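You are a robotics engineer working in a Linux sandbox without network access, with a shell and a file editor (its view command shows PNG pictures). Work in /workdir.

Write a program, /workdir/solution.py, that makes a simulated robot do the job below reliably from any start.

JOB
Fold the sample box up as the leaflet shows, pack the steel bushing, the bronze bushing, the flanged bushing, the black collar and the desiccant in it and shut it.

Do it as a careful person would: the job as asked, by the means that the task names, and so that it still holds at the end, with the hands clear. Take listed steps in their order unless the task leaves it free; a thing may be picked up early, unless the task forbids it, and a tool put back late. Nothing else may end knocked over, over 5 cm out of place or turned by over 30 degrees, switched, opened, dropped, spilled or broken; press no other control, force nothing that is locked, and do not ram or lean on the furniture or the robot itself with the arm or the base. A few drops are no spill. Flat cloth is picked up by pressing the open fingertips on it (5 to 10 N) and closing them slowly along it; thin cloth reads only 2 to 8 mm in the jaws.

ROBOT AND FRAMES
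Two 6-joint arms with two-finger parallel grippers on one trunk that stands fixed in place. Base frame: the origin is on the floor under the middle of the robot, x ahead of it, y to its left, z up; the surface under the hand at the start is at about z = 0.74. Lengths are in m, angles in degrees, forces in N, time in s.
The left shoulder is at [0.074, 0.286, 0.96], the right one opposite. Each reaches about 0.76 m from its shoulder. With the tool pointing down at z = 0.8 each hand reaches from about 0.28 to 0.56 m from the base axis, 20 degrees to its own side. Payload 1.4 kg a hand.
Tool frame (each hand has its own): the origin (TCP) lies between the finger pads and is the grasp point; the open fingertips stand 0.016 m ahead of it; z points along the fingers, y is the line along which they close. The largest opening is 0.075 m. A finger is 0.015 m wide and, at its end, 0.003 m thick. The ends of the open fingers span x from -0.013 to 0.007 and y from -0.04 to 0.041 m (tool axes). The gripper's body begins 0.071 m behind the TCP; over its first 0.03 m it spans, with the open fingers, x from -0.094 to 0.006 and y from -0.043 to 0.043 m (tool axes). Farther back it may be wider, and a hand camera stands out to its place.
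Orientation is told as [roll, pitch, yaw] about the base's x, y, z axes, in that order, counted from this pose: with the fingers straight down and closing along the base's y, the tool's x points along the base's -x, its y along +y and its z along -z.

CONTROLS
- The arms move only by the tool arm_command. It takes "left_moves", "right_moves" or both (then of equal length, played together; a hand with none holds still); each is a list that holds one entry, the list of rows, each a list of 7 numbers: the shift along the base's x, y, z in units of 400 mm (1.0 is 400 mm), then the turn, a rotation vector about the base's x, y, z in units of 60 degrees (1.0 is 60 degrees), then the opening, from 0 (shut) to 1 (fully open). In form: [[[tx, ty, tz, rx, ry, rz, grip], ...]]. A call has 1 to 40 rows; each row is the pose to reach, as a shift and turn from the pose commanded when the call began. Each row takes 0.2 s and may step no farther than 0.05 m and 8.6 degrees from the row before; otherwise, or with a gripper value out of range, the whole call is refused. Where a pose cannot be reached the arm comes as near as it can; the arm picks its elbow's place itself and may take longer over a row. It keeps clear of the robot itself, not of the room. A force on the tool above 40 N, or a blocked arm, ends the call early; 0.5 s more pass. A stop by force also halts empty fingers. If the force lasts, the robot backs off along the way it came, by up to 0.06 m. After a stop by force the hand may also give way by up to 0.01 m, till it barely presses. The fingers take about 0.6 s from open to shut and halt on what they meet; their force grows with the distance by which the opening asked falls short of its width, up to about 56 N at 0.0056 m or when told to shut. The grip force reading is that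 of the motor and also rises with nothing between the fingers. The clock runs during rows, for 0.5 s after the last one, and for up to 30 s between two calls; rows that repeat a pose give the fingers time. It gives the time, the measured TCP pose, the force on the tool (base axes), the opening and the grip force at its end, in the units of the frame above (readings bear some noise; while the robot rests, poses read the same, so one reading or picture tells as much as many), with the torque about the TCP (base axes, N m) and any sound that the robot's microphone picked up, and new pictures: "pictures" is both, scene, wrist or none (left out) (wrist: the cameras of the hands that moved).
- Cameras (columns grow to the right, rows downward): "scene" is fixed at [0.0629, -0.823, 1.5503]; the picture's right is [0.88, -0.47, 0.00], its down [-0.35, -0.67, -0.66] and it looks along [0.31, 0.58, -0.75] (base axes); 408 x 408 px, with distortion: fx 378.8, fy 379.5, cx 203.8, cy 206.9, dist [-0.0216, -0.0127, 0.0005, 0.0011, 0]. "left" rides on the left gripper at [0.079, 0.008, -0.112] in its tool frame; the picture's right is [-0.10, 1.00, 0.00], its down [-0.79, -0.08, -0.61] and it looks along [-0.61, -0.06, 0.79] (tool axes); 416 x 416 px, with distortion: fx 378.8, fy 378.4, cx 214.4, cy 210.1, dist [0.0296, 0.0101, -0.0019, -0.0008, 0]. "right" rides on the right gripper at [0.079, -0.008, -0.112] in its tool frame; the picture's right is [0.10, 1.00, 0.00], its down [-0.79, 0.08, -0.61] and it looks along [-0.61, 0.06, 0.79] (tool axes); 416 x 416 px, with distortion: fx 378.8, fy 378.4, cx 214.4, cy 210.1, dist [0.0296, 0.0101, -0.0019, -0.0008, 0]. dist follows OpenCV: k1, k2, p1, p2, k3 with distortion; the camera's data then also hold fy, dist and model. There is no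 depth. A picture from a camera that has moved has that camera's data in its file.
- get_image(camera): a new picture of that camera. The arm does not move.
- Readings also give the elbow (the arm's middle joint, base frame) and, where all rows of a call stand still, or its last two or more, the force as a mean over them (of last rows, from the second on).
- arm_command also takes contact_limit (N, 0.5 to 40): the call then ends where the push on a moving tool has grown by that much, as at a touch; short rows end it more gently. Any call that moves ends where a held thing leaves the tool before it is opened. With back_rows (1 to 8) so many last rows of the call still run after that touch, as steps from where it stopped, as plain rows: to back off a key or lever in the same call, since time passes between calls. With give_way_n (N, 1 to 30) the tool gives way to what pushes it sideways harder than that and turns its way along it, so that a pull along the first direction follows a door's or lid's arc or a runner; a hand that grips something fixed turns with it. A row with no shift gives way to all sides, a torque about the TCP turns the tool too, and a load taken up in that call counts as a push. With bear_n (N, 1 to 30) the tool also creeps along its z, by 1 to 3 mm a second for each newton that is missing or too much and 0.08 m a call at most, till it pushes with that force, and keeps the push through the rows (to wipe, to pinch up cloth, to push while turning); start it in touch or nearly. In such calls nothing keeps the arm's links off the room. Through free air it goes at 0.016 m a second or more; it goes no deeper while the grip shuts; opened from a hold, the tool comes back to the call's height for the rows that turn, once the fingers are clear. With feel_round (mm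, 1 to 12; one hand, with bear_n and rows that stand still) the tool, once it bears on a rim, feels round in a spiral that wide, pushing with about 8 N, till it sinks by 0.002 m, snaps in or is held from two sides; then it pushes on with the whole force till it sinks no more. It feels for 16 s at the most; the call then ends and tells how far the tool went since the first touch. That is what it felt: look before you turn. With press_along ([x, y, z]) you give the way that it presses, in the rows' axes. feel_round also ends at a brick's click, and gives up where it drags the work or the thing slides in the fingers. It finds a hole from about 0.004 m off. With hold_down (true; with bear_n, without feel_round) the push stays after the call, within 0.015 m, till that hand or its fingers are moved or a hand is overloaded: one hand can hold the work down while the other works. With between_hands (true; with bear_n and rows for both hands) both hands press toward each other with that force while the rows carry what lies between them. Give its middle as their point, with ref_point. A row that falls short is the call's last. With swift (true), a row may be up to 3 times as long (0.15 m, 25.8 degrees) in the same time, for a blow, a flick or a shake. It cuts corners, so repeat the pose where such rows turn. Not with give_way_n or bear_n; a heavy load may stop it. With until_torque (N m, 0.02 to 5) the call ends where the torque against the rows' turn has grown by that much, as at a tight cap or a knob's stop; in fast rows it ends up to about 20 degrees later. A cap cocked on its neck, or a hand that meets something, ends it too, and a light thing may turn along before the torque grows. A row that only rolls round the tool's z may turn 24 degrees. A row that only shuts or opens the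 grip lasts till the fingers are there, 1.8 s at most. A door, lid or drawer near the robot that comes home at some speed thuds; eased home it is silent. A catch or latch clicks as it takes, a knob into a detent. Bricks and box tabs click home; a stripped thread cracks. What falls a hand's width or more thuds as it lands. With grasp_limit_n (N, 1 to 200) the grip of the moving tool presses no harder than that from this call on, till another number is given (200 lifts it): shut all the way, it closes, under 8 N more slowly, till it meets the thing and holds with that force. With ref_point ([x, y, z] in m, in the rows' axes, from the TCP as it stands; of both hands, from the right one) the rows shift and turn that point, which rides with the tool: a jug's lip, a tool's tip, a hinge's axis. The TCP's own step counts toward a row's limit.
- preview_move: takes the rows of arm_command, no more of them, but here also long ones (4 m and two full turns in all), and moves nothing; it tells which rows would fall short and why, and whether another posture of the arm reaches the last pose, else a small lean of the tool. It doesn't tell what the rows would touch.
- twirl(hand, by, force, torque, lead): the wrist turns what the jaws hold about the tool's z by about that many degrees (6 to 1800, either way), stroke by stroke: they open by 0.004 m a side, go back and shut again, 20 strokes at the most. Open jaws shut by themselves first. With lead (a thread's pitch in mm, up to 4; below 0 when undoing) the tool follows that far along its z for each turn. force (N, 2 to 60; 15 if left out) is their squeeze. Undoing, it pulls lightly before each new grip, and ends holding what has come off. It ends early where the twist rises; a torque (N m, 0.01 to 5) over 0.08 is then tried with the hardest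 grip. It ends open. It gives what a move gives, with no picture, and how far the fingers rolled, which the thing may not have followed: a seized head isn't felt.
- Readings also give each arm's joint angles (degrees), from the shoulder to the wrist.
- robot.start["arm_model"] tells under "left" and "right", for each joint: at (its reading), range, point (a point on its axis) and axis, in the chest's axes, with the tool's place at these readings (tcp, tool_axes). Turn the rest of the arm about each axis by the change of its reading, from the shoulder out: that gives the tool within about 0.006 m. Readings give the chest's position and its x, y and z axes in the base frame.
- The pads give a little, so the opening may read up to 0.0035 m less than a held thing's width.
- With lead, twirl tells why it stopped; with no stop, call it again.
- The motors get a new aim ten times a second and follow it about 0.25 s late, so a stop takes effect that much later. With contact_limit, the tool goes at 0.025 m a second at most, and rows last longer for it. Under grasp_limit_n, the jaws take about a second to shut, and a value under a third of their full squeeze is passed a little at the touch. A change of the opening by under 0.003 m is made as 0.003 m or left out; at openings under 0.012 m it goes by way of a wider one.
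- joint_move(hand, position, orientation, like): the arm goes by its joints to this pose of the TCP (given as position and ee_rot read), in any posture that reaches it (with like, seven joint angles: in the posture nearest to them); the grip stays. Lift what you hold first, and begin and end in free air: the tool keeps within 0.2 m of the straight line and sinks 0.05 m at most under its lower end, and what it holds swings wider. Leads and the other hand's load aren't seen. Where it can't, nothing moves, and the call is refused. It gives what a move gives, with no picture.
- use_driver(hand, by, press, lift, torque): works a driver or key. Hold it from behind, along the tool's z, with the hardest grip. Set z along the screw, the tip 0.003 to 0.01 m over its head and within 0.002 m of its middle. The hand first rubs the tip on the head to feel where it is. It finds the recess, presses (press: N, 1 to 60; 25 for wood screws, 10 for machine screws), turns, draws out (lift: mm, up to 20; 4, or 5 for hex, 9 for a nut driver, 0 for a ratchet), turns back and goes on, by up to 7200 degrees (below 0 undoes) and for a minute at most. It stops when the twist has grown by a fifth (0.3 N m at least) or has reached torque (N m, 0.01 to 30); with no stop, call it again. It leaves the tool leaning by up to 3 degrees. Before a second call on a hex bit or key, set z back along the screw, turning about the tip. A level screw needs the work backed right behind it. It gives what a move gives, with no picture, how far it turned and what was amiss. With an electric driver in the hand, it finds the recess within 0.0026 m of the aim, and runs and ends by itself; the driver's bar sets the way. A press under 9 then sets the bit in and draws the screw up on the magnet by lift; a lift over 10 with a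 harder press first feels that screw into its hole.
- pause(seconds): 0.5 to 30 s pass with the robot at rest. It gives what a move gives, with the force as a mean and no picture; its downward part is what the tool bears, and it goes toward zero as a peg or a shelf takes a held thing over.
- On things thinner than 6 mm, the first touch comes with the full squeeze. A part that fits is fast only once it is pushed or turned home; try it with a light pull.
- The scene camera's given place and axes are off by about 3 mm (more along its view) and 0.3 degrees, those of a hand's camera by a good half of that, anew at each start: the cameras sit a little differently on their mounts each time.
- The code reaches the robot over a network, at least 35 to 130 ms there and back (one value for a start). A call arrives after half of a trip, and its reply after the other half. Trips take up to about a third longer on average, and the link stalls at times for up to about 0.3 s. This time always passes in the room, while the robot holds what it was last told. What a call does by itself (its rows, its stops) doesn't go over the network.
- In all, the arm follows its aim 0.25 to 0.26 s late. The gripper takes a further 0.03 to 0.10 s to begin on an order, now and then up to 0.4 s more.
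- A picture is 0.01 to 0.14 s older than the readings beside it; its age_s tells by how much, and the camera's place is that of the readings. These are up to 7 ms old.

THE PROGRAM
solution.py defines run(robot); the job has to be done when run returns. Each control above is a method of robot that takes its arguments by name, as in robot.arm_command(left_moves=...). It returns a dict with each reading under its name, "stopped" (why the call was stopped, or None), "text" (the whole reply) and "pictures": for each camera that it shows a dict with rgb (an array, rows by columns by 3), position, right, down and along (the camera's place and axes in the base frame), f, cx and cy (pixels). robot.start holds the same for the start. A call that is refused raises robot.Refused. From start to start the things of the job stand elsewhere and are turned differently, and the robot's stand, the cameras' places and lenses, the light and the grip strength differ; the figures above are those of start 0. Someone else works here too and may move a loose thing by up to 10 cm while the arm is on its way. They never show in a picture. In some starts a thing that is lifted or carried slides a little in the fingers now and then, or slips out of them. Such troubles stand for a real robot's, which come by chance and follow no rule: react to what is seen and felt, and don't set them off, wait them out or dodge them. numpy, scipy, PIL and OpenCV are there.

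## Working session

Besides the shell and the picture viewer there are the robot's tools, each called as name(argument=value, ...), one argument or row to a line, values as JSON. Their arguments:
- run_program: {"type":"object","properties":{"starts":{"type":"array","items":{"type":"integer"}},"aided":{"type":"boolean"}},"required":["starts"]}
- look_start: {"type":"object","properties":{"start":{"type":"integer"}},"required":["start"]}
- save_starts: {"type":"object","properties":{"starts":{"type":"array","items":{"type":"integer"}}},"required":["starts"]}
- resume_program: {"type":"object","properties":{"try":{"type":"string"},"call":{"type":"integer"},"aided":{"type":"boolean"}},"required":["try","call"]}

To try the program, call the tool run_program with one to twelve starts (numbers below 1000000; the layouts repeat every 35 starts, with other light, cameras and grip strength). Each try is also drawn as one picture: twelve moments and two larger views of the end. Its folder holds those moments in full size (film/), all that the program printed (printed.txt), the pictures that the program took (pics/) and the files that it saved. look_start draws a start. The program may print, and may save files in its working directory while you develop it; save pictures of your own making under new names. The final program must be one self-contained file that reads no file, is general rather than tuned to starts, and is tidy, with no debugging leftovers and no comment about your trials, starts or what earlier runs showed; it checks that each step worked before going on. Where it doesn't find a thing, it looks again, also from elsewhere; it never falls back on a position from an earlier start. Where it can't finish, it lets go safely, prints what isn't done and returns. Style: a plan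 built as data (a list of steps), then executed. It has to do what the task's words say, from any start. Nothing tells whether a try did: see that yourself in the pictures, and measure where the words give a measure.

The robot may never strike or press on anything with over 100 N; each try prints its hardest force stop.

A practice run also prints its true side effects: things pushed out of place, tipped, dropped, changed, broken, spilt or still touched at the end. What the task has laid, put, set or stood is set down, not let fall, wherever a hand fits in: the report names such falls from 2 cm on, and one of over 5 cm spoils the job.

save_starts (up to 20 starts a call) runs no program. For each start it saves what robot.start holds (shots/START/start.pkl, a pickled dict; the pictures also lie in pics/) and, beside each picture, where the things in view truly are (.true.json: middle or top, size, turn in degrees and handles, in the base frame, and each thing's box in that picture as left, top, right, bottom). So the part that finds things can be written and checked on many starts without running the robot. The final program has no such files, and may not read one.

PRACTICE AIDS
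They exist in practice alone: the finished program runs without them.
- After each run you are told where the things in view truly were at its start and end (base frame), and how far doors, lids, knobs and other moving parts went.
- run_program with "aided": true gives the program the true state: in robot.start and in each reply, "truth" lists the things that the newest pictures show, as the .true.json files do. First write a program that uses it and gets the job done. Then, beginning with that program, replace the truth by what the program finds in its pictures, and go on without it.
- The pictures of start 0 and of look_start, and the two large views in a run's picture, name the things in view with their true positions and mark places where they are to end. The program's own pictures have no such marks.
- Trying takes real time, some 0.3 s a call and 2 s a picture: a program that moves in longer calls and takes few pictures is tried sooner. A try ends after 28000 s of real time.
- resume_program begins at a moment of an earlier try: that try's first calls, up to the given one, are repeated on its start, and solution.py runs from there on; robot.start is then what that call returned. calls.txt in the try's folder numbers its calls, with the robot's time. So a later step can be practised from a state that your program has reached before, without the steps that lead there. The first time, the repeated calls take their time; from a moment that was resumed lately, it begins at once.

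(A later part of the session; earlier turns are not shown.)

```bash
cd /workdir && cat p2_box.py p3_see.py
```

```text
# ---------------------------------------------------------------- the box and the parts

CARD = 3.


def whole(half):
    return half + [(-x, y) for x, y in half[::-1]]


# name: parent, a point of the hinge, the way out from it, outline; in mm on the flat blank, +y toward the front wall
PANELS = {
    'base': (None, None, None, whole([(96.5, -81.6), (96.5, 81.6)])),
    'front': ('base', (0, 81.6), (0, 1), whole([(96.5, 81.6), (96.5, 128.6)])),
    'top': ('front', (0, 128.6), (0, 1), whole([(94, 128.6), (94, 135.4)])),
    'inner': ('top', (0, 135.4), (0, 1),
              whole([(94, 135.4), (91.5, 181.5), (71, 181.5), (68, 185), (38, 185), (35, 181.5)])),
    'back': ('base', (0, -81.6), (0, -1), whole([(96.5, -128.8), (96.5, -81.6)])),
    'lid': ('back', (0, -128.8), (0, -1), whole([(91.9, -281.5), (91.9, -128.8)])),
    'flap': ('lid', (0, -281.5), (0, -1), whole([(75, -320), (88, -281.5)])),
}
for _side, _s in (('near', -1), ('far', 1)):
    for _name, _parent, _hinge, _out, _outline in (
            ('side', 'base', (96.5, 0), (1, 0), [(96.5, -78.2), (143.8, -78.2), (143.8, 78.2), (96.5, 78.2)]),
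            ('front ear', _side + ' side', (120.5, 78.2), (0, 1), [(99, 78.2), (142, 78.2), (142, 118), (131, 136.5), (99, 136.5)]),
            ('back ear', _side + ' side', (120.5, -78.2), (0, -1), [(99, -131.5), (131, -131.5), (142, -114), (142, -78.2), (99, -78.2)]),
            ('wing', 'lid', (91.9, -219), (1, 0), [(91.9, -275), (130, -259), (130, -179), (122, -161), (110, -146), (91.9, -134)])):
        PANELS[f'{_side} {_name}'] = (_parent, (_s * _hinge[0], _hinge[1]), (_s * _out[0], _out[1]),
                                      [(_s * x, y) for x, y in _outline[::_s]])
HINGES = [name for name in PANELS if name != 'base']
SLABS = {name: MM * np.array([(x, y, z) for x, y in panel[3] if y < 182 for z in (0, CARD)]) for name, panel in PANELS.items()}

# in mm: waist is the width in the jaws, slot the place in the box, and each rim has a radius, a height and a weight
Part = namedtuple('Part', 'diameter waist height colour slot rims')
PARTS = {
    'steel bushing': Part(44, 44, 20, 'grey', (0, 27), [(21.5, 20, 0.7), (14.8, 20, 0.5), (18, 20, -0.4)]),
    'bronze bushing': Part(38, 38, 21, 'orange', (52, 27), [(18.5, 20, 0.5), (14, 20, 0.5)]),
    'flanged bushing': Part(48, 36, 21, 'grey', (27, -30), [(18, 20, 0.6), (14.5, 20, 0.25), (23.7, 4, 0.3), (21.5, 20, -0.4)]),
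    'black collar': Part(47, 47, 17, 'black', (-27, -30), [(23.5, 17, 0.6), (14.8, 17, 0.5)]),
    'desiccant': Part(38, 37, 20, 'green', (-52, 27), [(18.7, 20, 1)]),
}


class Box:
    """Where the box lies and how far each hinge is folded (degrees)."""

    def __init__(self):
        self.origin, self.yaw = np.array([0, 0, TABLE]), 0.
        self.angle = dict.fromkeys(HINGES, 0.)

    @property
    def R(self):
        return turn(Z, self.yaw)

    def at(self, *p):
        """A point given in mm in the box's axes."""
        return self.origin + self.R @ np.ravel(p) * MM

    def frames(self, **angles):
        """For each panel, the turn and shift that take points of the flat blank (m) to the room."""
        out = {'base': (self.R, self.origin)}
        for name in HINGES:
            parent, hinge, way, _ = PANELS[name]
            R, t = out[parent]
            h = np.array([*hinge, CARD / 2]) * MM
            Q = turn(np.cross([*way, 0], Z), angles.get(name.replace(' ', '_'), self.angle[name]))
            out[name] = (R @ Q, t + R @ (h - Q @ h))
        return out

    def local(self, p):
        """A point of the room in mm in the box's axes."""
        return (p - self.origin) @ self.R / MM

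    def on(self, name, x, y, z=CARD / 2, **angles):
        """A point of the flat blank (mm) as it rides on its panel, and that panel's axes."""
        R, t = self.frames(**angles)[name]
        return R @ np.array([x, y, z]) * MM + t, R

    def corners(self):
        return [SLABS[name] @ R.T + t for name, (R, t) in self.frames().items()]

# ---------------------------------------------------------------- seeing

FINGER = [(0, -6, 2.5), (22, -22, 6), (56, -47, 20), (82, -94, 25)]    # mm: height over the tip, back edge, thickness


def lookup(image, uv):
    """The picture's values at pixel positions."""
    flat = uv.reshape(len(uv), -1, 2).astype(np.float32)
    values = cv2.remap(image, flat[..., 0], flat[..., 1], cv2.INTER_LINEAR, borderMode=cv2.BORDER_REPLICATE)
    return values.reshape(uv.shape[:-1] + image.shape[2:])


def fill(image, uv, value=1):
    cv2.fillConvexPoly(image, cv2.convexHull(np.round(np.clip(uv, -5000, 5000) * 8).astype(np.int32)), value, shift=3)


class View:
    """A picture, with what it takes to work out where its camera truly stood."""

    def __init__(self, name, picture, arms):
        self.name, self.arm, self.jitter = name, arms.get(name), np.zeros(6)
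        self.rgb = picture['rgb'].astype(np.float32)
        self.K = np.array([[picture['f'], 0, picture['cx']], [0, picture.get('fy', picture['f']), picture['cy']], [0, 0, 1]])
        self.lens = np.array(picture.get('dist', np.zeros(5)), float)
        self.p = np.array(picture['position'], float)
        self.R = Rot.from_matrix(np.array([picture['right'], picture['down'], picture['along']], float).T).as_matrix()
        smooth = cv2.GaussianBlur(self.rgb, (0, 0), 0.7)
        self.red = smooth[..., 0] - smooth[..., 2]
        self.warmth = self.red / (smooth.mean(2) + 15)
        self.free = np.ones(self.red.shape, np.uint8)
        self.tcp, self.tool = self.p, self.R
        if self.arm:
            self.q, self.side, self.width = self.arm.q.copy(), self.arm.side.copy(), self.arm.width
            self.tcp, self.tool = self.arm.chain(self.q)[:2]
            self.hide_hand()
        self.mount = self.tool.T @ (self.p - self.tcp), self.tool.T @ self.R
        self.place(np.zeros(6))
        for arm in arms.values():
            if arm is not self.arm:
                self.hide_arm(arm)

    def hide_arm(self, arm):
        tcp, R, joints, _ = arm.true_chain(arm.true_q())
        cube = 0.04 * (np.indices((2, 2, 2)).reshape(3, -1).T * 2 - 1)
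        tips = MM * np.array([(x, s * (arm.width / 2 + 5), 3) for x in (-9, 9) for s in (-1, 1)])
        pieces = [np.vstack([joints[a] + cube, joints[b] + cube]) for a, b in ((0, 2), (2, 3), (3, 5))]
        for piece in pieces + [tcp + (np.vstack([HULL, tips]) + TIP) @ R.T]:
            if ((piece - self.p) @ self.R[:, 2]).min() > 0.02:
                fill(self.free, self.project(piece), 0)

    def hide_hand(self):
        pieces = [[(x, y, -h) for x in (-94, 7) for y in (-60, 60) for h in (80, 106)]]
        for s in (-1, 1):
            for pair in zip(FINGER, FINGER[1:]):
                pieces.append([(x, s * (self.width / 2 + y), -h) for h, back, thick in pair for x in (back, 7) for y in (0, thick)])
        for piece in pieces:
            fill(self.free, self.project(self.on_hand(piece)), 0)
        self.free = cv2.erode(self.free, np.ones((25, 25), np.uint8))

    def on_hand(self, points):
        return self.tcp + (np.array(points) * MM + TIP) @ self.tool.T

    def place(self, error):
        """Puts the camera where the known errors have it; gives its motion with each of them and with each joint."""
        offsets = joints = np.zeros((6, 6))
        if self.arm:
            q = self.q + self.arm.bias(self.q) - PLAY * self.side + self.jitter
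            self.tcp, self.tool, points, axes = self.arm.true_chain(q)
            offsets, joints = (np.hstack([np.cross(points, axes) - lever, axes]) for lever in (self.arm.levers, 0))
        self.p = self.tcp + self.tool @ (self.mount[0] + error[:3])
        self.R = self.tool @ Rot.from_rotvec(error[3:]).as_matrix() @ self.mount[1]
        axes = self.tool.T
        return np.vstack([offsets, np.eye(3, 6), np.hstack([axes, 0 * axes]), np.hstack([np.cross(self.p, axes), axes]), joints])

    def project(self, points):
        Q = (points - self.p) @ self.R
        x, y = np.moveaxis(Q[..., :2] / np.maximum(Q[..., 2:], 0.01), -1, 0)
        k1, k2, p1, p2 = self.lens[:4]
        r = np.minimum(x * x + y * y, 1.5)
        k = 1 + k1 * r + k2 * r * r
        bent = np.stack([x * k + 2 * p1 * x * y + p2 * (r + 2 * x * x), y * k + p1 * (r + 2 * y * y) + 2 * p2 * x * y], -1)
        return bent * self.K.diagonal()[:2] + self.K[:2, 2]

    def shows(self, uv):
        inside = (uv > 2).all(-1) & (uv < np.array(self.red.shape[::-1]) - 3).all(-1)
        return inside & (lookup(self.free, uv) > 0)

    def wrench(self, points, normals):
        """How far (pixels) points move along picture directions, for each shift and turn of them."""
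        uv = self.project(points)
        g = np.stack([np.sum((self.project(points + 1e-4 * e) - uv) * normals, -1) for e in np.eye(3)], -1) / 1e-4
        return np.hstack([g, np.cross(points, g)])

    def shape(self, frames):
        """The pixels that the box covers."""
        mask = np.zeros(self.red.shape, np.uint8)
        for name, (R, t) in frames.items():
            fill(mask, self.project(SLABS[name] @ R.T + t))
        return mask

    def card(self, mask=None):
        """From -1 (not card) to 1 (card) for each pixel; mask tells roughly where the card is."""
        inside = np.zeros_like(self.free) if mask is None else mask & self.free
        plain = np.median(self.warmth[(self.free > inside) & (self.warmth < 0.25)].tolist() or [0])
        brown = np.median(self.warmth[inside > 0]) if inside.sum() > 500 else 0
        return np.clip((self.warmth - plain) / max(brown - plain, 0.35) * 4 - 2, -1, 1) * self.free

    def outline(self, frames, reach=3):
        """The points of the box's edges that show against the background: panel, point, and normal in the picture."""
        names, faces, along = EDGES
        R, t = (np.array([frames[name][k] for name in PANELS])[names] for k in (0, 1))
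        faces = np.einsum('nij,nkj->nki', R, faces) + t[:, None]
        uv = self.project(faces)
        tangent = self.project(faces[:, 0] + np.einsum('nij,nj->ni', R, along) * MM) - uv[:, 0]
        length = np.linalg.norm(tangent, axis=1, keepdims=True)
        normal = tangent[:, ::-1] * [1, -1] / (length + 1e-9)
        mask, middle = self.shape(frames), uv.mean(1)
        covered = lambda d: lookup(mask, middle + d * normal) > 0
        normal *= np.where(covered(4), -1, 1)[:, None]
        outer = np.argmax(np.einsum('nkj,nj->nk', uv, normal), 1)
        points = faces[np.arange(len(faces)), outer] * 0.6 + faces.mean(1) * 0.4
        use = (length[:, 0] > 0.25) & covered(-2) & ~covered(4) & ~covered(4 + reach / 3)
        use &= self.shows(middle + 3 * normal) & self.shows(middle - 3 * normal)
        return names[use], points[use], normal[use]

    def edges(self, frames, reach):
        """The outline's points whose edge is found within reach pixels, and how far off it lies."""
        names, points, normal = self.outline(frames, reach)
        if not len(names):
            return names, points, normal, np.zeros(0)
        uv, step = self.project(points), max(0.5, reach / 12)
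        s = np.arange(-reach - 3 * step, reach + 3.1 * step, step)
        line = uv[:, None] + normal[:, None] * s[:, None]
        values = lookup(self.red if reach < 6 else cv2.GaussianBlur(self.warmth, (0, 0), step), line)
        drop, s = values[:, 1:-3] - values[:, 3:-1], s[2:-2]
        drop *= self.shows(line[:, 4:]) & self.shows(line[:, :-4])
        k = np.clip(np.argmax(drop * np.exp(-0.5 * (s / reach) ** 2), 1), 1, len(s) - 2)
        a, b, c = (drop[np.arange(len(k)), k + d] for d in (-1, 0, 1))
        shift = s[k] + step * np.clip(0.5 * (a - c) / np.minimum(a - 2 * b + c, -1e-9), -1, 1)
        card = self.card(self.shape(frames))
        inner, beyond = (lookup(card, uv + normal * (shift + d)[:, None]) for d in (-2 - step, 2 + step))
        good = (b > 0) & (inner - beyond > 0.8)
        return names[good], points[good], normal[good], shift[good]

    def steps_along(self, xs):
        """For each x, how sharply the colour changes all along that line on the table's plane; nan where it is not seen."""
        grid = np.stack(np.meshgrid(xs, np.arange(-0.6, 0.4, 0.005), [TABLE], indexing='ij'), -1)[:, :, 0]
        uv = self.project(grid)
        plane = cv2.blur(lookup(np.log(self.rgb + 10), uv), (7, 2))
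        bare = cv2.erode(np.uint8(self.shows(uv) & (lookup(self.warmth, uv) < 0.25)), np.ones((5, 7), np.uint8)) > 0
        change = np.linalg.norm(np.roll(plane, 2, 0) - np.roll(plane, -2, 0), axis=2)
        change[:2] = change[-2:] = 0
        return np.array([np.percentile(row[seen], 35) if seen.sum() > 12 else np.nan for row, seen in zip(change, bare)])

    def rings(self, names, centre, span, floor):
        """Where the named parts may stand within span of centre, by its circular edges and its colour: (score, name, xy)."""
        cell = 1.25
        steps = np.arange(-span - 0.03, span + 0.03, cell * MM)
        grid = np.stack(np.meshgrid(steps, steps, indexing='ij'), -1) + centre[:2]
        k = np.arange(-22, 23) * cell
        spoke = k[:, None] + 1j * k + 1e-9
        smooth, slopes, found = cv2.GaussianBlur(self.rgb, (0, 0), 0.7), {}, []
        for height in (4, 17, 20):
            uv = self.project(np.dstack([grid, np.full(grid.shape[:2], floor + height * MM)]))
            top, shown = lookup(smooth, uv), self.shows(uv)
            along, across = np.gradient(top, axis=(0, 1))
            slope = np.mean((along + 1j * across) ** 2, 2)
            slopes[height] = shown * slope / (np.abs(slope) + 6)
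        plain = top[shown & (lookup(self.warmth, uv) < 0.25)]
        r, g, b = np.moveaxis(top / (np.median(plain, 0) + 1 if len(plain) > 8000 else 130), -1, 0)
        neutral = (r < 1.4 * b) & (g < 1.3 * r)
        colours = dict(orange=(r > 2.2 * b) & (r > 0.4), green=g > 1.5 * r, black=neutral & (g < 0.6), grey=neutral & (g > 0.47))
        for name in names:
            part, score = PARTS[name], 0
            for radius, height, weight in part.rims:
                ring = np.exp(-0.5 * ((np.abs(spoke) - radius) / 0.7) ** 2)
                ring = weight * ring / ring.sum() * (spoke / np.abs(spoke)) ** 2
                score += cv2.filter2D(slopes[height].real, -1, ring.real) + cv2.filter2D(slopes[height].imag, -1, ring.imag)
            face = np.abs(np.abs(spoke) - part.rims[0][0] + 2.5) < 1.5
            score *= np.minimum(1, 1.4 * cv2.filter2D(colours[part.colour] * 1., -1, face / face.sum()))
            peaks = (score > 0.3) & (score == cv2.dilate(score, np.ones((21, 21))))
            found += [(score[i, j], name, grid[i, j]) for i, j in np.argwhere(peaks)]
        return found


def edge_points(spacing=4):
    """Points along all panels' outlines: panel number, the point on both faces, and the outline's direction."""
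    names, faces, along = [], [], []
    for number, (_, _, _, outline) in enumerate(PANELS.values()):
        for a, b in zip(np.array(outline), np.roll(outline, -1, 0)):
            length = np.linalg.norm(b - a)
            for s in np.arange(3, length - 2, spacing):
                names.append(number)
                faces.append([[*(a + (b - a) * s / length), z] for z in (0, CARD)])
                along.append([*(b - a) / length, 0])
    return np.array(names), np.array(faces) * MM, np.array(along)


EDGES = edge_points()


class Sight:
    """One running estimate: for each camera its arm's joint offsets and shift and its mount; then the box's pose and hinges."""
    FIRST, BOX, FOLDS = {'left': 0, 'right': 15, 'scene': 30}, 45, 48
    JITTER = np.radians([0.08, 0.08, 0.08, 0.15, 0.15, 0.2])
    TOLERANCE = np.radians(np.r_[([0.5] * 6 + [0.12] * 6 + [0.4] * 3) * 2, [90] * 15, 0.12, 0.12, 0.5, [1] * len(HINGES)])

    def __init__(self, arms, box):
        self.arms, self.box = arms, box
        hand = np.r_[np.radians([0.7, 0.6, 0.9, 2.5, 2.5, 3]), [0.0015] * 3, [0.0025] * 3, np.radians([0.25] * 3)]
        scene = np.r_[[1e-6] * 9, [0.005] * 3, np.radians([0.35] * 3)]
        self.cov = np.diag(np.r_[hand, hand, scene, [1e-4] * 3, np.radians([0.2] * len(HINGES))] ** 2)
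        self.errors = np.zeros(self.BOX)

    def get(self):
        box = self.box
        return np.r_[self.errors, box.origin[:2], np.radians([box.yaw] + [box.angle[name] for name in HINGES])]

    def set(self, x):
        self.errors, pose, folds = np.split(x.copy(), [self.BOX, self.FOLDS])
        for name, arm in self.arms.items():
            arm.calibrate(*np.split(x[self.FIRST[name]:][:9], [6]))
        self.box.origin, self.box.yaw = np.array([*pose[:2], TABLE]), np.degrees(pose[2])
        self.box.angle = dict(zip(HINGES, np.degrees(folds)))

    def place(self, view):
        first = self.FIRST[view.name]
        return view.place(self.errors[first + 9:first + 15])

    def loosen(self, shift, spin):
        """The box may have moved so far (mm, degrees), and its folds may have crept."""
        creep = [0.05 + abs(self.box.angle[name]) / 300 for name in HINGES]
        drift = np.radians(([0.02] * 6 + [0] * 9) * 2 + [0] * 15)
        self.cov += np.diag(np.r_[drift, shift * MM, shift * MM, np.radians([spin] + creep)] ** 2)

    def settle(self, name, angle, spread):
        """A hinge's angle is known from elsewhere, to within so many degrees."""
        k, self.box.angle[name] = self.FOLDS + HINGES.index(name), angle
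        self.cov[k] = self.cov[:, k] = 0
        self.cov[k, k] = np.radians(spread) ** 2

    def box_twists(self, frames):
        """For each panel, its motion with the box's pose and with each hinge."""
        twists = {'base': np.zeros((3 + len(HINGES), 6))}
        twists['base'][:3] = [[*X, 0, 0, 0], [*Y, 0, 0, 0], [*np.cross(self.box.origin, Z), *Z]]
        for k, name in enumerate(HINGES):
            parent, hinge, way, _ = PANELS[name]
            R, t = frames[parent]
            axis, point = R @ np.cross([*way, 0], Z), R @ np.array([*hinge, CARD / 2]) * MM + t
            twists[name] = twists[parent].copy()
            twists[name][3 + k] = [*np.cross(point, axis), *axis]
        return np.array([twists[name] for name in PANELS])

    def jacobian(self, view, twists, panels, points, normals):
        """How the outline's points move across their edges with the estimate, and with the play of the view's own arm."""
        wrench, first = view.wrench(points, normals), self.FIRST[view.name]
        J, own = np.zeros((len(points), len(self.cov))), -wrench @ self.place(view).T
        J[:, first:first + 15] = own[:, :15]
        J[:, self.BOX:] = np.einsum('nkj,nj->nk', twists[panels], wrench)
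        return J, own[:, 15:]

    def best_views(self, views, count):
        """Which of these imagined pictures would together settle the most doubt."""
        frames, gains, chosen = self.box.frames(), [], []
        twists, known = self.box_twists(frames), np.linalg.inv(self.cov)
        for view in views:
            self.place(view)
            J, play = (part / 3 for part in self.jacobian(view, twists, *view.outline(frames, 12)))
            gains.append(J.T @ J - J.T @ play @ np.linalg.solve(play.T @ play + np.diag(self.JITTER ** -2), play.T @ J))
        for _ in range(min(count, len(views))):
            doubt = lambda k: np.inf if k in chosen else np.linalg.inv(known + gains[k]).diagonal() @ self.TOLERANCE ** -2
            chosen.append(min(range(len(views)), key=doubt))
            known += gains[chosen[-1]]
        return chosen

    def fit(self, views, reaches=(36, 24, 14, 8, 5, 3, 3)):
        """Fits the box's outline to the pictures, from coarse to fine; gives the covariance that results."""
        prior, n = self.get(), len(self.cov)
        weight = np.diag(np.r_[np.zeros(n), np.tile(self.JITTER ** -2, len(views))])
        weight[:n, :n] = np.linalg.inv(self.cov)
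        x = np.zeros(len(weight))
        for reach in reaches:
            frames = self.box.frames()
            twists, rows, shifts = self.box_twists(frames), [], []
            for k, view in enumerate(views):
                view.jitter = x[n + 6 * k:][:6]
                self.place(view)
                *outline, shift = view.edges(frames, reach)
                J = np.zeros((len(shift), len(x)))
                J[:, :n], J[:, n + 6 * k:n + 6 * k + 6] = self.jacobian(view, twists, *outline)
                rows.append(J)
                shifts.append(shift)
            J, shift, step = np.vstack(rows), np.concatenate(shifts), np.zeros(len(x))
            for scale in reach * np.array([1, 0.5, 0.3, 0.25]):
                w = 1 / (1 + ((shift - J @ step) / scale) ** 2) / (2 + reach / 3) ** 2
                total = (J.T * w) @ J + weight
                step = np.linalg.solve(total, (J.T * w) @ shift - weight @ x)
            x = x + step
            self.set(prior + x[:n])
        for k, view in enumerate(views):
            view.jitter = x[n + 6 * k:][:6]
            self.place(view)
        return np.linalg.inv(total)[:n, :n]

    def misfit(self, views, **angles):
        """The pixels in which the box's shape and the pictures disagree, as a share of those it covers."""
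        frames, wrong, covered = self.box.frames(**angles), 0, 1
        for view in views:
            shape = view.shape(frames)
            wrong += np.sum(np.maximum(view.evidence * (1 - 2. * shape), 0))
            covered += view.covered
        return wrong / covered

    def weigh(self, views):
        """Prepares the pictures for misfit, from where the box is taken to be."""
        frames = self.box.frames()
        for view in views:
            shape = view.shape(frames)
            view.evidence = view.card(shape) * cv2.dilate(shape, np.ones((101, 101), np.uint8))
            view.covered = np.sum(shape & view.free)

    def update(self, views, ranges=None):
        """Takes in new pictures. For the hinges in ranges, all angles in between are tried. Gives the misfit."""
        prior, cov = self.get(), self.fit(views)
        self.weigh(views)
        misfit = self.misfit(views)
        for name, (low, high) in (ranges or {}).items():
            key = name.replace(' ', '_')
            other = min(np.arange(low, high + 1, 3), key=lambda a: self.misfit(views, **{key: a}))
            if abs(other - self.box.angle[name]) > 5:
                before = self.get()
                prior[self.FOLDS + HINGES.index(name)] = np.radians(other)
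                self.set(prior)
                again = self.fit(views)
                if self.misfit(views) < misfit - 0.002:
                    cov, misfit = again, self.misfit(views)
                else:
                    self.set(before)
        self.cov = cov
        return misfit

    def find_fingertips(self, views):
        """The fingertips in the mean of a hand's pictures tell how its camera sits."""
        view, first = views[0], self.FIRST[views[0].name] + 9
        grey = np.mean([v.rgb.mean(2) for v in views], 0)
        for s in (-1, 1):
            camera = self.place(view)[9:15]
            points = view.on_hand([(3.5, s * view.width / 2, 0), (6, s * (view.width / 2 + 1), 0)])
            uv = view.project(points)
            u0, v0 = np.round(uv[1]).astype(int) - 18
            patch = grey[v0:v0 + 44, u0:u0 + 37]
            dark = patch < (np.percentile(patch, 5) + np.median(patch[:6])) / 2
            top = np.argmax(np.cumprod(dark[::-1].sum(1) > 1)[::-1])
            if 2 < top < 34:
                columns = np.flatnonzero(dark[top + 6])
                found = [u0 + (columns[0] - 0.5 if s > 0 else columns[-1] + 0.5), v0 + top - 0.5]
                H = np.zeros((2, len(self.cov)))
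                H[:, first:first + 6] = -view.wrench(points, np.eye(2)) @ camera.T
                gain = self.cov @ H.T @ np.linalg.inv(H @ self.cov @ H.T + np.eye(2))
                self.set(self.get() + gain @ (found - uv.diagonal()))
                self.cov -= gain @ H @ self.cov

    def find_box(self, views, swing):
        """Puts the box, turned by up to swing, where its ground plan best matches the pictures; gives the match, 1 at best."""
        cell, box, best = 0.006, self.box, (0,)
        grid = np.stack(np.meshgrid(np.arange(-0.2, 1.2, cell), np.arange(-1, 0.8, cell), indexing='ij'), -1)
        seen, slabs = np.zeros(grid.shape[:2], np.float32), [slab - box.origin for slab in box.corners()]
        for view in views:
            self.place(view)
            uv = view.project(np.dstack([grid, np.full(seen.shape, TABLE)]))
            seen += lookup(view.card().astype(np.float32), uv) * view.shows(uv)
        for spin in range(-swing, swing, 4):
            shape = np.zeros((121, 121), np.uint8)
            for slab in slabs:
                fill(shape, (slab @ turn(Z, spin).T)[:, 1::-1] / cell + 60)
            pattern = 2. * shape - cv2.dilate(shape, np.ones((9, 9), np.uint8))
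            score = cv2.filter2D(np.clip(seen, -1, 1), -1, pattern, borderType=cv2.BORDER_CONSTANT) / np.abs(pattern).sum()
            best = max(best, (score.max(), spin, *grid.reshape(-1, 2)[score.argmax()]))
        if best[0] > 0.2:
            box.yaw, box.origin = box.yaw + best[1], np.array([*best[2:], TABLE])
        return best[0]
```

```bash
cd /workdir && cat p4_job.py p5_fold.py
```

```text
# ---------------------------------------------------------------- the work place

PARK = {'left': np.array([0.27, 0.33, 0.93]), 'right': np.array([0.30, -0.42, 0.93])}
CAMERA = np.array([0.079, 0, -0.128])                  # from the fingertips, in tool axes
SIGHTLINE = np.array([-sin(24), 0, cos(24)])           # through the part of a hand's picture that its fingers leave clear
FARTHEST_LOOK = 0.5                                    # keeps a looking hand off the leaflet's stand


@functools.lru_cache
def hand_points(width):
    """Points on the surface of a hand, in tool axes from between the fingertips."""
    heights, backs, thicknesses = np.transpose(FINGER)
    points = [(x, s * (width / 2 + y), -h) for h in (0, 8, 16, 24, 34, 44, 54, 66, 78) for s in (-1, 1)
              for x in np.linspace(6, np.interp(h, heights, backs), 2 + h // 12) for y in (0, np.interp(h, heights, thicknesses))]
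    points += [(x, y, z) for x in np.linspace(-94, 6, 9) for y in np.linspace(-43, 43, 8) for z in (-87, -117)]
    points += [(x, y, z) for x in (62, 76, 90, 105) for y in (-24, -8, 8, 24) for z in (-118, -138, -160)]
    return np.array(points) * MM


class Job:
    """The robot's hands and what is known of the box and the parts."""

    def __init__(self, robot):
        self.robot, self.box, self.parts, self.doubts, self.heard = robot, Box(), {}, {}, ''
        self.hands = {name: Hand(self, name) for name in PARK}
        self.left, self.right = self.hands.values()
        self.arms = {name: hand.arm for name, hand in self.hands.items()}
        self.sight = Sight(self.arms, self.box)
        self.first_views = {name: View(name, picture, self.arms) for name, picture in robot.start['pictures'].items()}
        self.table_edge, self.packed = 0., []

    def take(self, reply):
        for arm in self.arms.values():
            arm.read(reply)
        self.heard += str(reply.get('heard', ''))
        return reply

    def view(self, name):
        return View(name, self.robot.get_image(camera=name)['pictures'][name], self.arms)

    def other(self, hand):
        return self.left if hand is self.right else self.right

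    def park(self, hand):
        if np.linalg.norm(hand.arm.pose()[0] - PARK[hand.name]) > 0.04:
            hand.travel(dict(p=PARK[hand.name], R=DOWN), height=85)

    def alone(self, hand):
        self.park(self.other(hand))
        return hand

    def room(self, w, width, skip=None):
        """How far (mm, up to 50) a hand at this way point stays from the box's panels and the parts."""
        points, gaps = w['p'] + hand_points(round(width)) @ w['R'].T, [50.]
        for name, (R, t) in self.box.frames().items():
            if name != 'base':
                local = (points - t) @ R
                gaps.append(np.linalg.norm(local - np.clip(local, SLABS[name].min(0), SLABS[name].max(0)), axis=1).min() / MM)
        for name, xy in self.parts.items():
            if name != skip:
                beside = np.linalg.norm(points[:, :2] - xy, axis=1) / MM - PARTS[name].diameter / 2
                over = (points[:, 2] - TABLE) / MM - PARTS[name].height - CARD
                gaps.append(np.hypot(np.maximum(beside, 0), np.maximum(over, 0)).min())
        return min(gaps)

    def viewpoints(self, hand, target, distance):
        """The poses in reach from which the hand's camera has the target in clear view."""
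        tcp, tool = self.other(hand).arm.chain(self.other(hand).arm.q)[:2]
        for swing, tilt in [(s, t) for t in (0, 22) for s in (0, 50, -50, 95, -95)] + [(0, -18), (0, 36)]:
            R = facing(hand.arm.bearing(target) + swing, tilt)
            w = dict(p=target - R @ (distance * SIGHTLINE + CAMERA), R=R, grip=OPEN)
            apart = min(np.linalg.norm(w['p'] - R[:, 2] * a - tcp + tool[:, 2] * b) for a in (0, 0.1, 0.2) for b in (0, 0.1, 0.2))
            if w['p'][0] < FARTHEST_LOOK and w['p'][2] > TABLE + 0.055 and apart > 0.19:
                if self.room(w, OPEN) > 20 and hand.arm.reach([w]):
                    yield w

    def view_from(self, hand, w):
        hand.travel(dict(w, rows=2))
        return self.view(hand.name)

    def telling_views(self, hand, count, distances=(0.25,)):
        """Pictures of the box from where they tell the most."""
        panels = ['base', *list(self.doubts)[:2]] if self.doubts else ['base', 'top', 'lid', 'near side', 'far side']
        corners = dict(zip(PANELS, self.box.corners()))
        poses = [w for name in panels for d in distances for w in self.viewpoints(hand, corners[name].mean(0), d)]
        if not poses:
            raise Trouble(f'the {hand.name} hand cannot look at the box')
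        imagined = [copy.copy(self.first_views[hand.name]) for _ in poses]
        for view, w in zip(imagined, poses):
            view.q = hand.arm.posture(w) - hand.arm.offset
        return [self.view_from(hand, poses[k]) for k in self.sight.best_views(imagined, count)]

    def expect(self, shift, spin, hinges=None):
        """Notes what a move should do: the box may slip (mm, degrees), and hinges end at (angle, lowest, highest)."""
        self.sight.loosen(shift, spin)
        for name, (angle, low, high) in (hinges or {}).items():
            self.doubts[name] = low, high
            self.sight.settle(name, angle, (high - low) / 4)

    def digest(self, views):
        """Takes in pictures of the box, unless they don't show it near where it was."""
        state, cov = self.sight.get(), self.sight.cov.copy()
        if self.sight.update(views, self.doubts) < 0.11:
            return True
        self.sight.set(state)
        self.sight.cov = cov
        return False

    def search(self, hand, swing=48):
        """Looks for the box all over the table: with the scene camera, and if that isn't enough with a hand's too."""
        views, spots = [self.view('scene')], [np.array([0.44, y, TABLE]) for y in (-0.2, -0.4, 0)]
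        while self.sight.find_box(views, swing) < 0.4:
            if not spots:
                raise Trouble('the box is not to be seen')
            views += [self.view_from(hand, w) for w in list(self.viewpoints(hand, spots.pop(0), 0.34))[:2]]
        self.sight.loosen(20, 6)
        self.sight.update(views)

    def look(self, hand, count=2):
        """Measures where the box is and how far its hinges are folded."""
        if not self.digest(self.telling_views(hand, count)):
            self.search(hand)
            if not self.digest(self.telling_views(hand, count + 1)):
                raise Trouble('the box does not look as it should')
        self.doubts = {}

    def arrive(self, hand, pose, height=60):
        """Brings the hand to pose(), which goes with the box, and makes sure from there that the box is still in place."""
        for _ in range(3):
            w = pose()
            hand.travel(w, height, settle=1)
            self.sight.loosen(1, 0.3)
            if not self.digest([self.view(hand.name)]):
                self.search(hand)
                self.look(hand)
            elif np.linalg.norm(pose()['p'] - w['p']) < 8 * MM:
                return hand.move(pose())
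        raise Trouble('the box does not stay where it was seen')

    def in_box(self, xy):
        return (np.abs(self.box.local([*xy, TABLE])[:2]) < (95, 80)).all()

    def spot_parts(self, views, names, floor=TABLE):
        """The places of those of the named parts that the pictures show, in the box or outside it as floor tells."""
        spots = []
        for view in views:
            self.sight.place(view)
            ray = view.tool @ SIGHTLINE
            reach = (floor - view.p[2]) / ray[2]
            for score, name, xy in view.rings(names, view.p + ray * reach, 0.6 * reach, floor):
                if self.in_box(xy) == (floor > TABLE):
                    near = [spot for spot in spots if np.linalg.norm(next(iter(spot.values()))[1] - xy) < 0.02]
                    spots += [] if near else [{}]
                    spot = (near or spots[-1:])[0]
                    spot[name] = max(spot.get(name, (0, xy)), (score, xy), key=lambda entry: entry[0])
        scores = np.array([[spot.get(name, (0,))[0] for spot in spots] for name in names]).reshape(len(names), -1)
        pairs = zip(*linear_sum_assignment(scores, maximize=True))
        return {names[i]: spots[j][names[i]][1] for i, j in pairs if scores[i, j] > 0.42}

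    def sight_part(self, hand, name, xy, floor=0):
        """Where a part near xy stands for this hand, or None. How large it looks tells how far away it is."""
        view = self.view(hand.name)
        self.sight.place(view)
        found = [(score, spot) for height in range(-8, 7, 2)
                 for score, _, spot in view.rings([name], xy, 0.055, TABLE + (floor + height) * MM) if np.linalg.norm(spot - xy) < 0.035]
        best, at = max(found, default=(0, xy), key=lambda entry: entry[0])
        if best > 0.42:
            return np.mean([spot for score, spot in found if score > best - 0.06 and np.linalg.norm(spot - at) < 0.015], 0)
        return None

    def survey(self):
        """Looks over the table till all parts that are not yet packed are found."""
        names, views, found = [name for name in PARTS if name not in self.packed], [], {}
        tour = [(self.left, x, y) for x, y in ((0.42, 0.2), (0.42, 0), (0.6, 0.02), (0.62, 0.24), (0.48, 0.38), (0.3, 0.12), (0.32, 0.36))]
        tour += [(self.right, x, y) for x, y in ((0.4, -0.05), (0.6, -0.1), (0.55, -0.3), (0.3, -0.2))]
        for hand, x, y in tour:
            w = next(self.viewpoints(self.alone(hand), np.array([x, y, TABLE]), 0.33), None)
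            if w:
                views.append(self.view_from(hand, w))
                found = self.spot_parts(views, names)
            if len(found) == len(names) and len(views) > 3:
                break
        self.parts = {**{name: self.parts[name] for name in self.packed}, **found}

    def let_go(self):
        """Opens both hands and takes them clear of the work."""
        for hand in self.hands.values():
            if self.room(hand.here(), hand.arm.width) < 20 or hand.arm.pose()[0][2] < TABLE + 0.05:
                with contextlib.suppress(Trouble, self.robot.Refused):
                    hand.arm.forget(hand.arm.aim)
                    hand.persist(dict(grip=min(OPEN, hand.arm.width + 16), rows=4, rough=True))
                    hand.persist(above(drawn_back(hand.here(), 45), 15, rough=True))
        for hand in self.hands.values():
            with contextlib.suppress(Trouble, self.robot.Refused):
                self.park(hand)


# ---------------------------------------------------------------- finding and placing the blank

FLAT_Y, WALLED_Y = -0.29, -0.23                        # the box's place for the right hand alone, and for both hands
FAR_X = 0.39                                           # as far out as lets the right hand round the box's far side
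LOCK_X = 0.41                                          # as far in as keeps the left hand off the trunk at the front wall


def find_blank(job):
    job.park(job.left)
    job.park(job.right)
    job.search(job.right, 180)


def calibrate(job, name):
    """Learns from pictures of the blank how far the hand truly is from where it is read."""
    hand = job.alone(job.hands[name])
    views = job.telling_views(hand, 8, (0.22, 0.31))
    job.sight.find_fingertips(views)
    job.expect(1, 0.3)
    if not job.digest(views):
        job.search(hand)
        raise Trouble(f'the {name} camera does not find the blank')


def find_table_edge(job):
    """The table ends at the first line toward the robot along which most of the pictures change colour."""
    hand, xs = job.alone(job.right), np.arange(0.36, 0.22, -0.002)
    poses = [next(job.viewpoints(hand, np.array([0.3, y, TABLE]), 0.32), None) for y in (-0.4, -0.2, 0)]
    views = [job.view_from(hand, w) for w in poses if w] + [job.view('scene')]
    for view in views:
        job.sight.place(view)
    steps = np.array([view.steps_along(xs) for view in views])
    votes = cv2.dilate(np.uint8(steps > 0.1), np.ones((1, 7), np.uint8)).sum(0)
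    edge = votes > np.isfinite(steps).sum(0) / 2
    job.table_edge = xs[np.argmax(edge)] - 0.01 if edge.any() else xs[-1]


def drag(job, goal, press=12):
    """Slides the flat blank to the goal under the open fingertips. It follows only half their turn, and only while it slides."""
    hand, box = job.right, job.box
    on = lambda spot: dict(p=box.at(*spot, CARD), R=box.R @ DOWN, grip=OPEN)
    spot = hand.choose([(-20, -50), (-40, -70), (-45, -120), (-45, -180)], lambda s: [above(on(s), 60), on(s)])[0]
    job.arrive(hand, lambda: above(on(spot), 30))
    spin = np.clip(-box.yaw, -24, 24)
    shift = goal + turn(Z, box.yaw + 0.8 * spin) @ [*spot, CARD] * MM - on(spot)['p']
    loop, share = 0.025 * (abs(spin) > 10 + 100 * np.linalg.norm(shift)), np.linspace(0, 1, 18)
    path = [on(spot)['p'] + 1.06 * shift * f + loop * (turn(Z, 360 * f) @ Y - Y) for f in share]
    way = [dict(p=p, R=turn(Z, box.yaw + 2.2 * spin * f) @ DOWN, push=press * (0.43 * unit(p - last) - Z))
           for last, p, f in zip(path, path[1:], share[1:])]
    hand.move(above(on(spot), 6), settle=1)
    hand.bear(on(spot), press)
    hand.persist(dict(way[0], rows=2), *way[1:], dict(rows=2), step=0.014)
    hand.move(dict(push=NONE, rows=2), above(way[-1], 90, push=NONE))
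    job.expect(8 + 100 * np.linalg.norm(shift), 1.5 + 0.25 * abs(spin))
    box.origin, box.yaw = goal, box.yaw + 0.8 * spin
    job.digest([job.view('scene')])


def slide(job, goal, name='far side'):
    """Pinches a raised side, which stands it upright, and slides the box by it to the goal, if there is one."""
    hand, box, wall = job.right, job.box, Crease(job, name)
    grasp = lambda z: wall.free(26 * cos(wall.start), z, 0, grip=36)
    moved = lambda w: dict(p=w['p'], R=w['R']) if goal is None else dict(p=goal + box.local(w['p']) * MM, R=box.R.T @ w['R'])
    wall.choose(lambda: [grasp(70), grasp(26), moved(grasp(27)), moved(grasp(70))])
    job.arrive(hand, lambda: grasp(64))
    hand.move(grasp(26))
    hand.pinch(25, 1, 7, name)
    if goal is not None:
        hand.move(moved(grasp(27)), step=0.015, twist=3, settle=1)
    hand.jaws(30)
    hand.move(moved(grasp(80)))
    if goal is not None:
        box.origin, box.yaw = goal, 0.
    front = box.angle['front']
    job.expect(4, 2, {name: (max(83, wall.start), 80, 90), **({'front': (front, front - 20, front + 4)} if 5 < front < 70 else {})})


def place_box(job, side, y):
    """Brings the box square to where a hand can work on that side of it with the table under its fingers."""
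    far, front = FAR_X + job.right.arm.shift[0], min(LOCK_X + job.left.arm.shift[0], job.table_edge + 0.21)
    x = {'far': far, 'near': np.clip(job.table_edge + 0.127, far, 0.445), 'front': front}[side]
    walled = job.box.angle['far side'] > 70
    for _ in range(6):
        if abs(job.box.origin[0] - x) < 0.013 and abs(job.box.origin[1] - y) < 0.016 and abs(job.box.yaw) < (5 if walled else 15):
            return
        job.alone(job.right)
        (slide if walled else drag)(job, np.array([x, y, TABLE]))
        job.look(job.right)
    raise Trouble('the box does not slide into place')


# ---------------------------------------------------------------- folding panels up from the table

# name: a point of the hinge, the length from there (mm), the angle at which it must come to rest,
# the side it is worked from, and the jaws' opening (mm) at the end of a first sweep
CREASES = {
    'far side': ((96.5, 0), 47.3, 81, 'far', 18),
    'near side': ((-96.5, 0), 47.3, 81, 'near', 20),
    'inner': ((-18, 132), 49.5, 70, 'far', 0),
    'front': ((-12, 81.6), 55.3, 28, 'far', 0),
    'far wing': ((91.9, -219), 38.1, 84, 'far', 16),
    'near wing': ((-91.9, -219), 38.1, 84, 'near', 18),
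    'flap': ((-20, -281.5), 38.5, 80, 'near', 23),
}


class Crease:
    """The right hand across a hinge. x runs outward from the hinge and z up, in mm; roll leans the hand inward."""

    def __init__(self, job, name):
        self.job, self.hand, self.box, self.name = job, job.right, job.box, name
        self.hinge, self.length = CREASES[name][:2]
        self.out = np.array([*PANELS[name][2], 0.])
        self.start = max(0., self.box.angle[name] + (self.box.angle['top'] if name == 'inner' else 0))
        self.camera, self.pitch, self.set = 1, 0, False

    def free(self, x, z, roll, **more):
        """The middle between the fingertips at x, z."""
        down, side = self.out * sin(roll) - Z * cos(roll), np.cross(self.out, Z) * self.camera
        R = self.box.R @ np.array([side, np.cross(down, side), down]).T @ turn(Y, self.pitch)
        p = self.box.at([*self.hinge, z + 5.5 * abs(sin(self.pitch))] + self.out * x)
        return {'p': p, 'R': R, 'push': NONE, **more}

    def planted(self, inset, roll, width, press=0, **more):
        """The inner fingertip presses on the card, inset from the hinge."""
        x, z = -inset + width / 2 * cos(roll), CARD + width / 2 * sin(roll)
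        return self.free(x, z, roll, **{'push': -press * Z, 'at': self.camera * width / 2, **more})

    def choose(self, poses):
        """Settles which way round the hand stands and how it leans along the hinge; gives how many poses are in reach."""
        def stood(stance):
            self.pitch, self.camera = stance
            return poses()
        (self.pitch, self.camera), n = self.hand.choose([(p, c) for p in (0, 8, -8, 16, -16) for c in (1, -1)], stood)
        return n

    def expect(self, angle, high):
        top = {'top': (angle / 16 + 1, 0, 18)} if self.name == 'inner' else {}
        self.job.expect(7, 1.5, {self.name: (angle, 0, high), **top})

    def prise(self, inset=7, press=24):
        """One fingertip holds the card down by the hinge; the other squeezes the panel's edge and levers it up."""
        hand, L, start = self.hand, self.length, self.start
        touch = (L * cos(start) + inset) * cos(3) - (L * sin(start) - CARD) * sin(3)
        level = -3
        wide = lambda up: above(self.planted(inset, level, touch + 7, grip=touch + 7), up)

        def lifted(angle):
            edge = np.array([inset + L * cos(angle), L * sin(angle) - CARD - L * sin(start)])
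            push = -press * (Z + 0.15 * self.box.R @ self.out)
            return self.planted(inset, angle_of(*edge), np.linalg.norm(edge), push=push, rows=4)

        angles = start + np.arange(14, 45, 6)
        n = self.choose(lambda: [wide(60), wide(0)] + [lifted(a) for a in angles]) - 2
        self.job.arrive(hand, lambda: wide(18))
        hand.move(wide(10), settle=1)
        self.expect(17, 33)
        hand.bear(wide(3), press, self.camera * touch / 4)
        hand.persist(dict(p=self.planted(inset, level, touch)['p'], grip=L - 5, rows=3), dict(rows=2), grasp_limit_n=14)
        for angle in angles[:max(n, 2)]:
            hand.persist(lifted(angle), dict(rows=12))
            if hand.arm.width < L - 4.2:
                break
        hand.persist(self.planted(inset, 8, OPEN, press, grip=OPEN, ramp=True, rows=5), dict(push=NONE, rows=2),
                     above(self.planted(inset, 0, OPEN), 60))

    def straddle(self, inset=10, press=20):
        """Like prise for the front wall, which the outer finger takes by the foot of the standing inner wall."""
        hand, box, L, start = self.hand, self.box, self.length, self.start
        level = -3 if start < 5 else -1.5

        def lifted(angle):
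            corner, up = np.array([inset + L * cos(angle), L * sin(angle)]), L * sin(start)
            width = np.sqrt(corner @ corner - up ** 2)
            push = -press * (Z + 0.15 * box.R @ self.out)
            return self.planted(inset, angle_of(*corner) - angle_of(width, up) + level, width, push=push, rows=3)

        def over(up):
            edge = box.local(box.on('inner', 0, 185, 0)[0])[1] - self.hinge[1]
            return above(self.planted(min(inset, 68 - edge) if up > 20 else inset, 0, OPEN, grip=OPEN), up)

        angles = np.arange(start, 26 if start < 5 else 80, 4)
        angles = angles[:self.choose(lambda: [over(85)] + [lifted(a) for a in angles]) - 1]
        self.job.arrive(hand, lambda: over(80), height=90)
        hand.move(over(30), above(self.planted(inset, level, OPEN), 10), settle=1)
        self.job.expect(8, 2, {'front': (0.6 * (angles[-1] - 10), 0, 50), 'inner': (box.angle['inner'], 60, 85)})
        hand.bear(above(self.planted(inset, level, OPEN), 3), press, self.camera * OPEN / 4)
        hand.persist(dict(p=lifted(start)['p'], grip=0, rows=3), dict(rows=4), grasp_limit_n=8)
        hand.persist(*[lifted(a) for a in angles])
        hand.wait(10)
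        rest = max(start, 0.64 * (angles[-1] - 10)) + 3
        hand.persist(*[lifted(a) for a in np.linspace(angles[-1], rest, 4)])
        hand.persist(dict(push=NONE, rows=2), above(hand.here(), 3, grip=OPEN, rows=4), above(self.planted(inset, 0, OPEN), 95))

    def bend(self):
        """The jaws close over the raised edge while the hand rises, which stands the panel up; leaning on sets the crease."""
        hand, L, start = self.hand, self.length, self.start
        bite = min(L * 0.45, L * sin(start))
        radius, deep = L - bite - 2, bite > 12
        gap = lambda a: min(L, (bite + CARD * cos(a)) * cos(a) / sin(a) + CARD * sin(a))
        rise = lambda a: self.free(L * cos(a) - gap(a) / 2, L * sin(a) - bite + 1.5, 0 if a > 30 else -2,
                                   push=-np.interp(a, [35, 50], [7, 3]) * Z, at=0)
        over = lambda up: above(rise(start), up, push=NONE, grip=min(OPEN, gap(start) + 24))
        lean = lambda a: self.free(-radius * sin(a), radius * cos(a), a, push=-(9 if self.name == 'inner' else 3) * Z, at=0)
        rolls = np.arange(3, 55, 3) if deep else []
        self.choose(lambda: [over(60), over(0), rise(90)] + [lean(a) for a in rolls[:15]])
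        self.job.arrive(hand, lambda: over(bite + 12))
        hand.move(dict(over(0), rows=3), settle=1)
        self.expect(*((83, 88) if deep else (26, 55)))
        hand.persist(dict(rise(start), rows=4), dict(grip=0, rows=8, ramp=True), grasp_limit_n=40)
        for angle in np.linspace(start, 90 if deep else 50, 5)[1:]:
            if hand.arm.width > 4.5:
                hand.persist(dict(rise(angle), rows=3))
        if deep:
            radius = np.clip(self.box.local(hand.arm.pose()[0])[2] - 2, 8, radius + 4)
            rolls = rolls[:max(1, hand.arm.reach([lean(a) for a in rolls]))]
            hand.persist(dict(lean(0), rows=3), *[lean(a) for a in rolls])
        self.set = deep and rolls[-1] > 52 and hand.arm.width < 4.5
        hand.wait(10)
        hand.persist(*[lean(a) for a in rolls[::-2]], lean(-5) if deep else {})
        hand.persist(dict(grip=50, push=NONE, rows=3), self.free(10, 75, 0))

    def sweep(self, least, inset=39, press=20):
        """One fingertip stands on the card well inside the hinge; the other sweeps the panel far over, till the jaws are that narrow."""
        hand, widths = self.hand, np.arange(least, OPEN - 3, 4)[::-1]
        stood = lambda width, press: self.planted(inset, np.interp(width, [30, 60], [31, 20]), width, press, grip=width)
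        self.choose(lambda: [above(stood(OPEN, 0), 60), stood(OPEN, 0), stood(widths[-1], 0)])
        self.job.arrive(hand, lambda: above(stood(OPEN, 0), 45))
        hand.move(above(stood(OPEN, 0), 10), settle=1)
        self.expect(86, 95)
        hand.bear(above(stood(OPEN, 0), 3), press, self.camera * OPEN / 2)
        hand.persist(*[dict(stood(width, press), rows=2) for width in widths], dict(rows=4), grasp_limit_n=14)
        self.set = hand.arm.width < least + 5
        hand.wait(10)
        hand.persist(*[stood(width, press) for width in widths[-2::-1]], stood(OPEN, press), dict(push=NONE, rows=2),
                     above(stood(OPEN, 0), 60))


def fold_up(job, name, y):
    goal, side, least, firm = *CREASES[name][2:], name in ('inner', 'front')
    for _ in range(12):
        if firm and Crease(job, name).start > goal:
            return
        place_box(job, side, y)
        crease = Crease(job, name)
        job.alone(job.right)
        if name == 'front':
            crease.straddle()
        elif crease.length * sin(crease.start) < 4.6:
            crease.prise()
        elif name == 'inner' or crease.start < 64:
            crease.bend()
        else:
            crease.sweep(least)
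            goal, least = goal - 0.5, max(9, least - 3)
        firm = firm or crease.set
        job.look(job.right)
    raise Trouble(f'the {name} does not stay up')


def fold_ear(job, side, end):
    """Pinches an ear and turns it in, while bearing on the base's other corner so that the blank cannot spin."""
    hand, box, name = job.alone(job.right), job.box, f'{side} {end} ear'
    sx, sy = (-1 if side == 'near' else 1), (1 if end == 'front' else -1)

    def pose(angle, press=0, lean=88):
        p, R = box.on(name, sx * 122, sy * (113 + 5 * sx), **{name.replace(' ', '_'): angle, f'{side}_side': lean})
        camera = unit(R[:, 1] * [1, 1, 0]) * sx * sy
        moment = np.cross(box.at(sx * 96.5, -sy * 81.6, 0) - p, -press * Z)
        return dict(p=p, R=np.array([camera, np.cross(-Z, camera), -Z]).T, push=-press * Z, at=0, moment=moment)

    for _ in range(4):
        if box.angle[name] > 77:
            return
        place_box(job, side, FLAT_Y)
        start, lean = box.angle[name], box.angle[f'{side} side']
        job.arrive(hand, lambda: above(pose(start, 0, lean), 35, grip=40))
        hand.move(pose(start, 0, lean), settle=1)
        hand.pinch(56, 1, 7, name)
        low, yaw = (hand.arm.pose()[0] - hand.here()['p'])[2] / MM, box.yaw
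        way = [above(pose(angle, 6), min(low, 2)) for angle in np.arange(start, 143, 5)]
        way = way[:max(1, hand.arm.reach(way))]
        job.expect(5, 2.5, {name: (82, 0, 88), f'{side} side': (83, 78, 88)})
        hand.move(dict(way[0], rows=4), *way)
        hand.wait(10)
        hand.move(*way[:-12:-1])
        hand.persist(dict(push=NONE, moment=NONE, rows=3), dict(grip=24, rows=4), above(hand.here(), 55))
        job.look(hand)
        if abs(box.yaw - yaw) > 5:
            job.sight.settle(name, min(box.angle[name], max(start, 83 - 0.8 * abs(box.yaw - yaw))), 4)
    raise Trouble(f'the {name} does not stay in')
```

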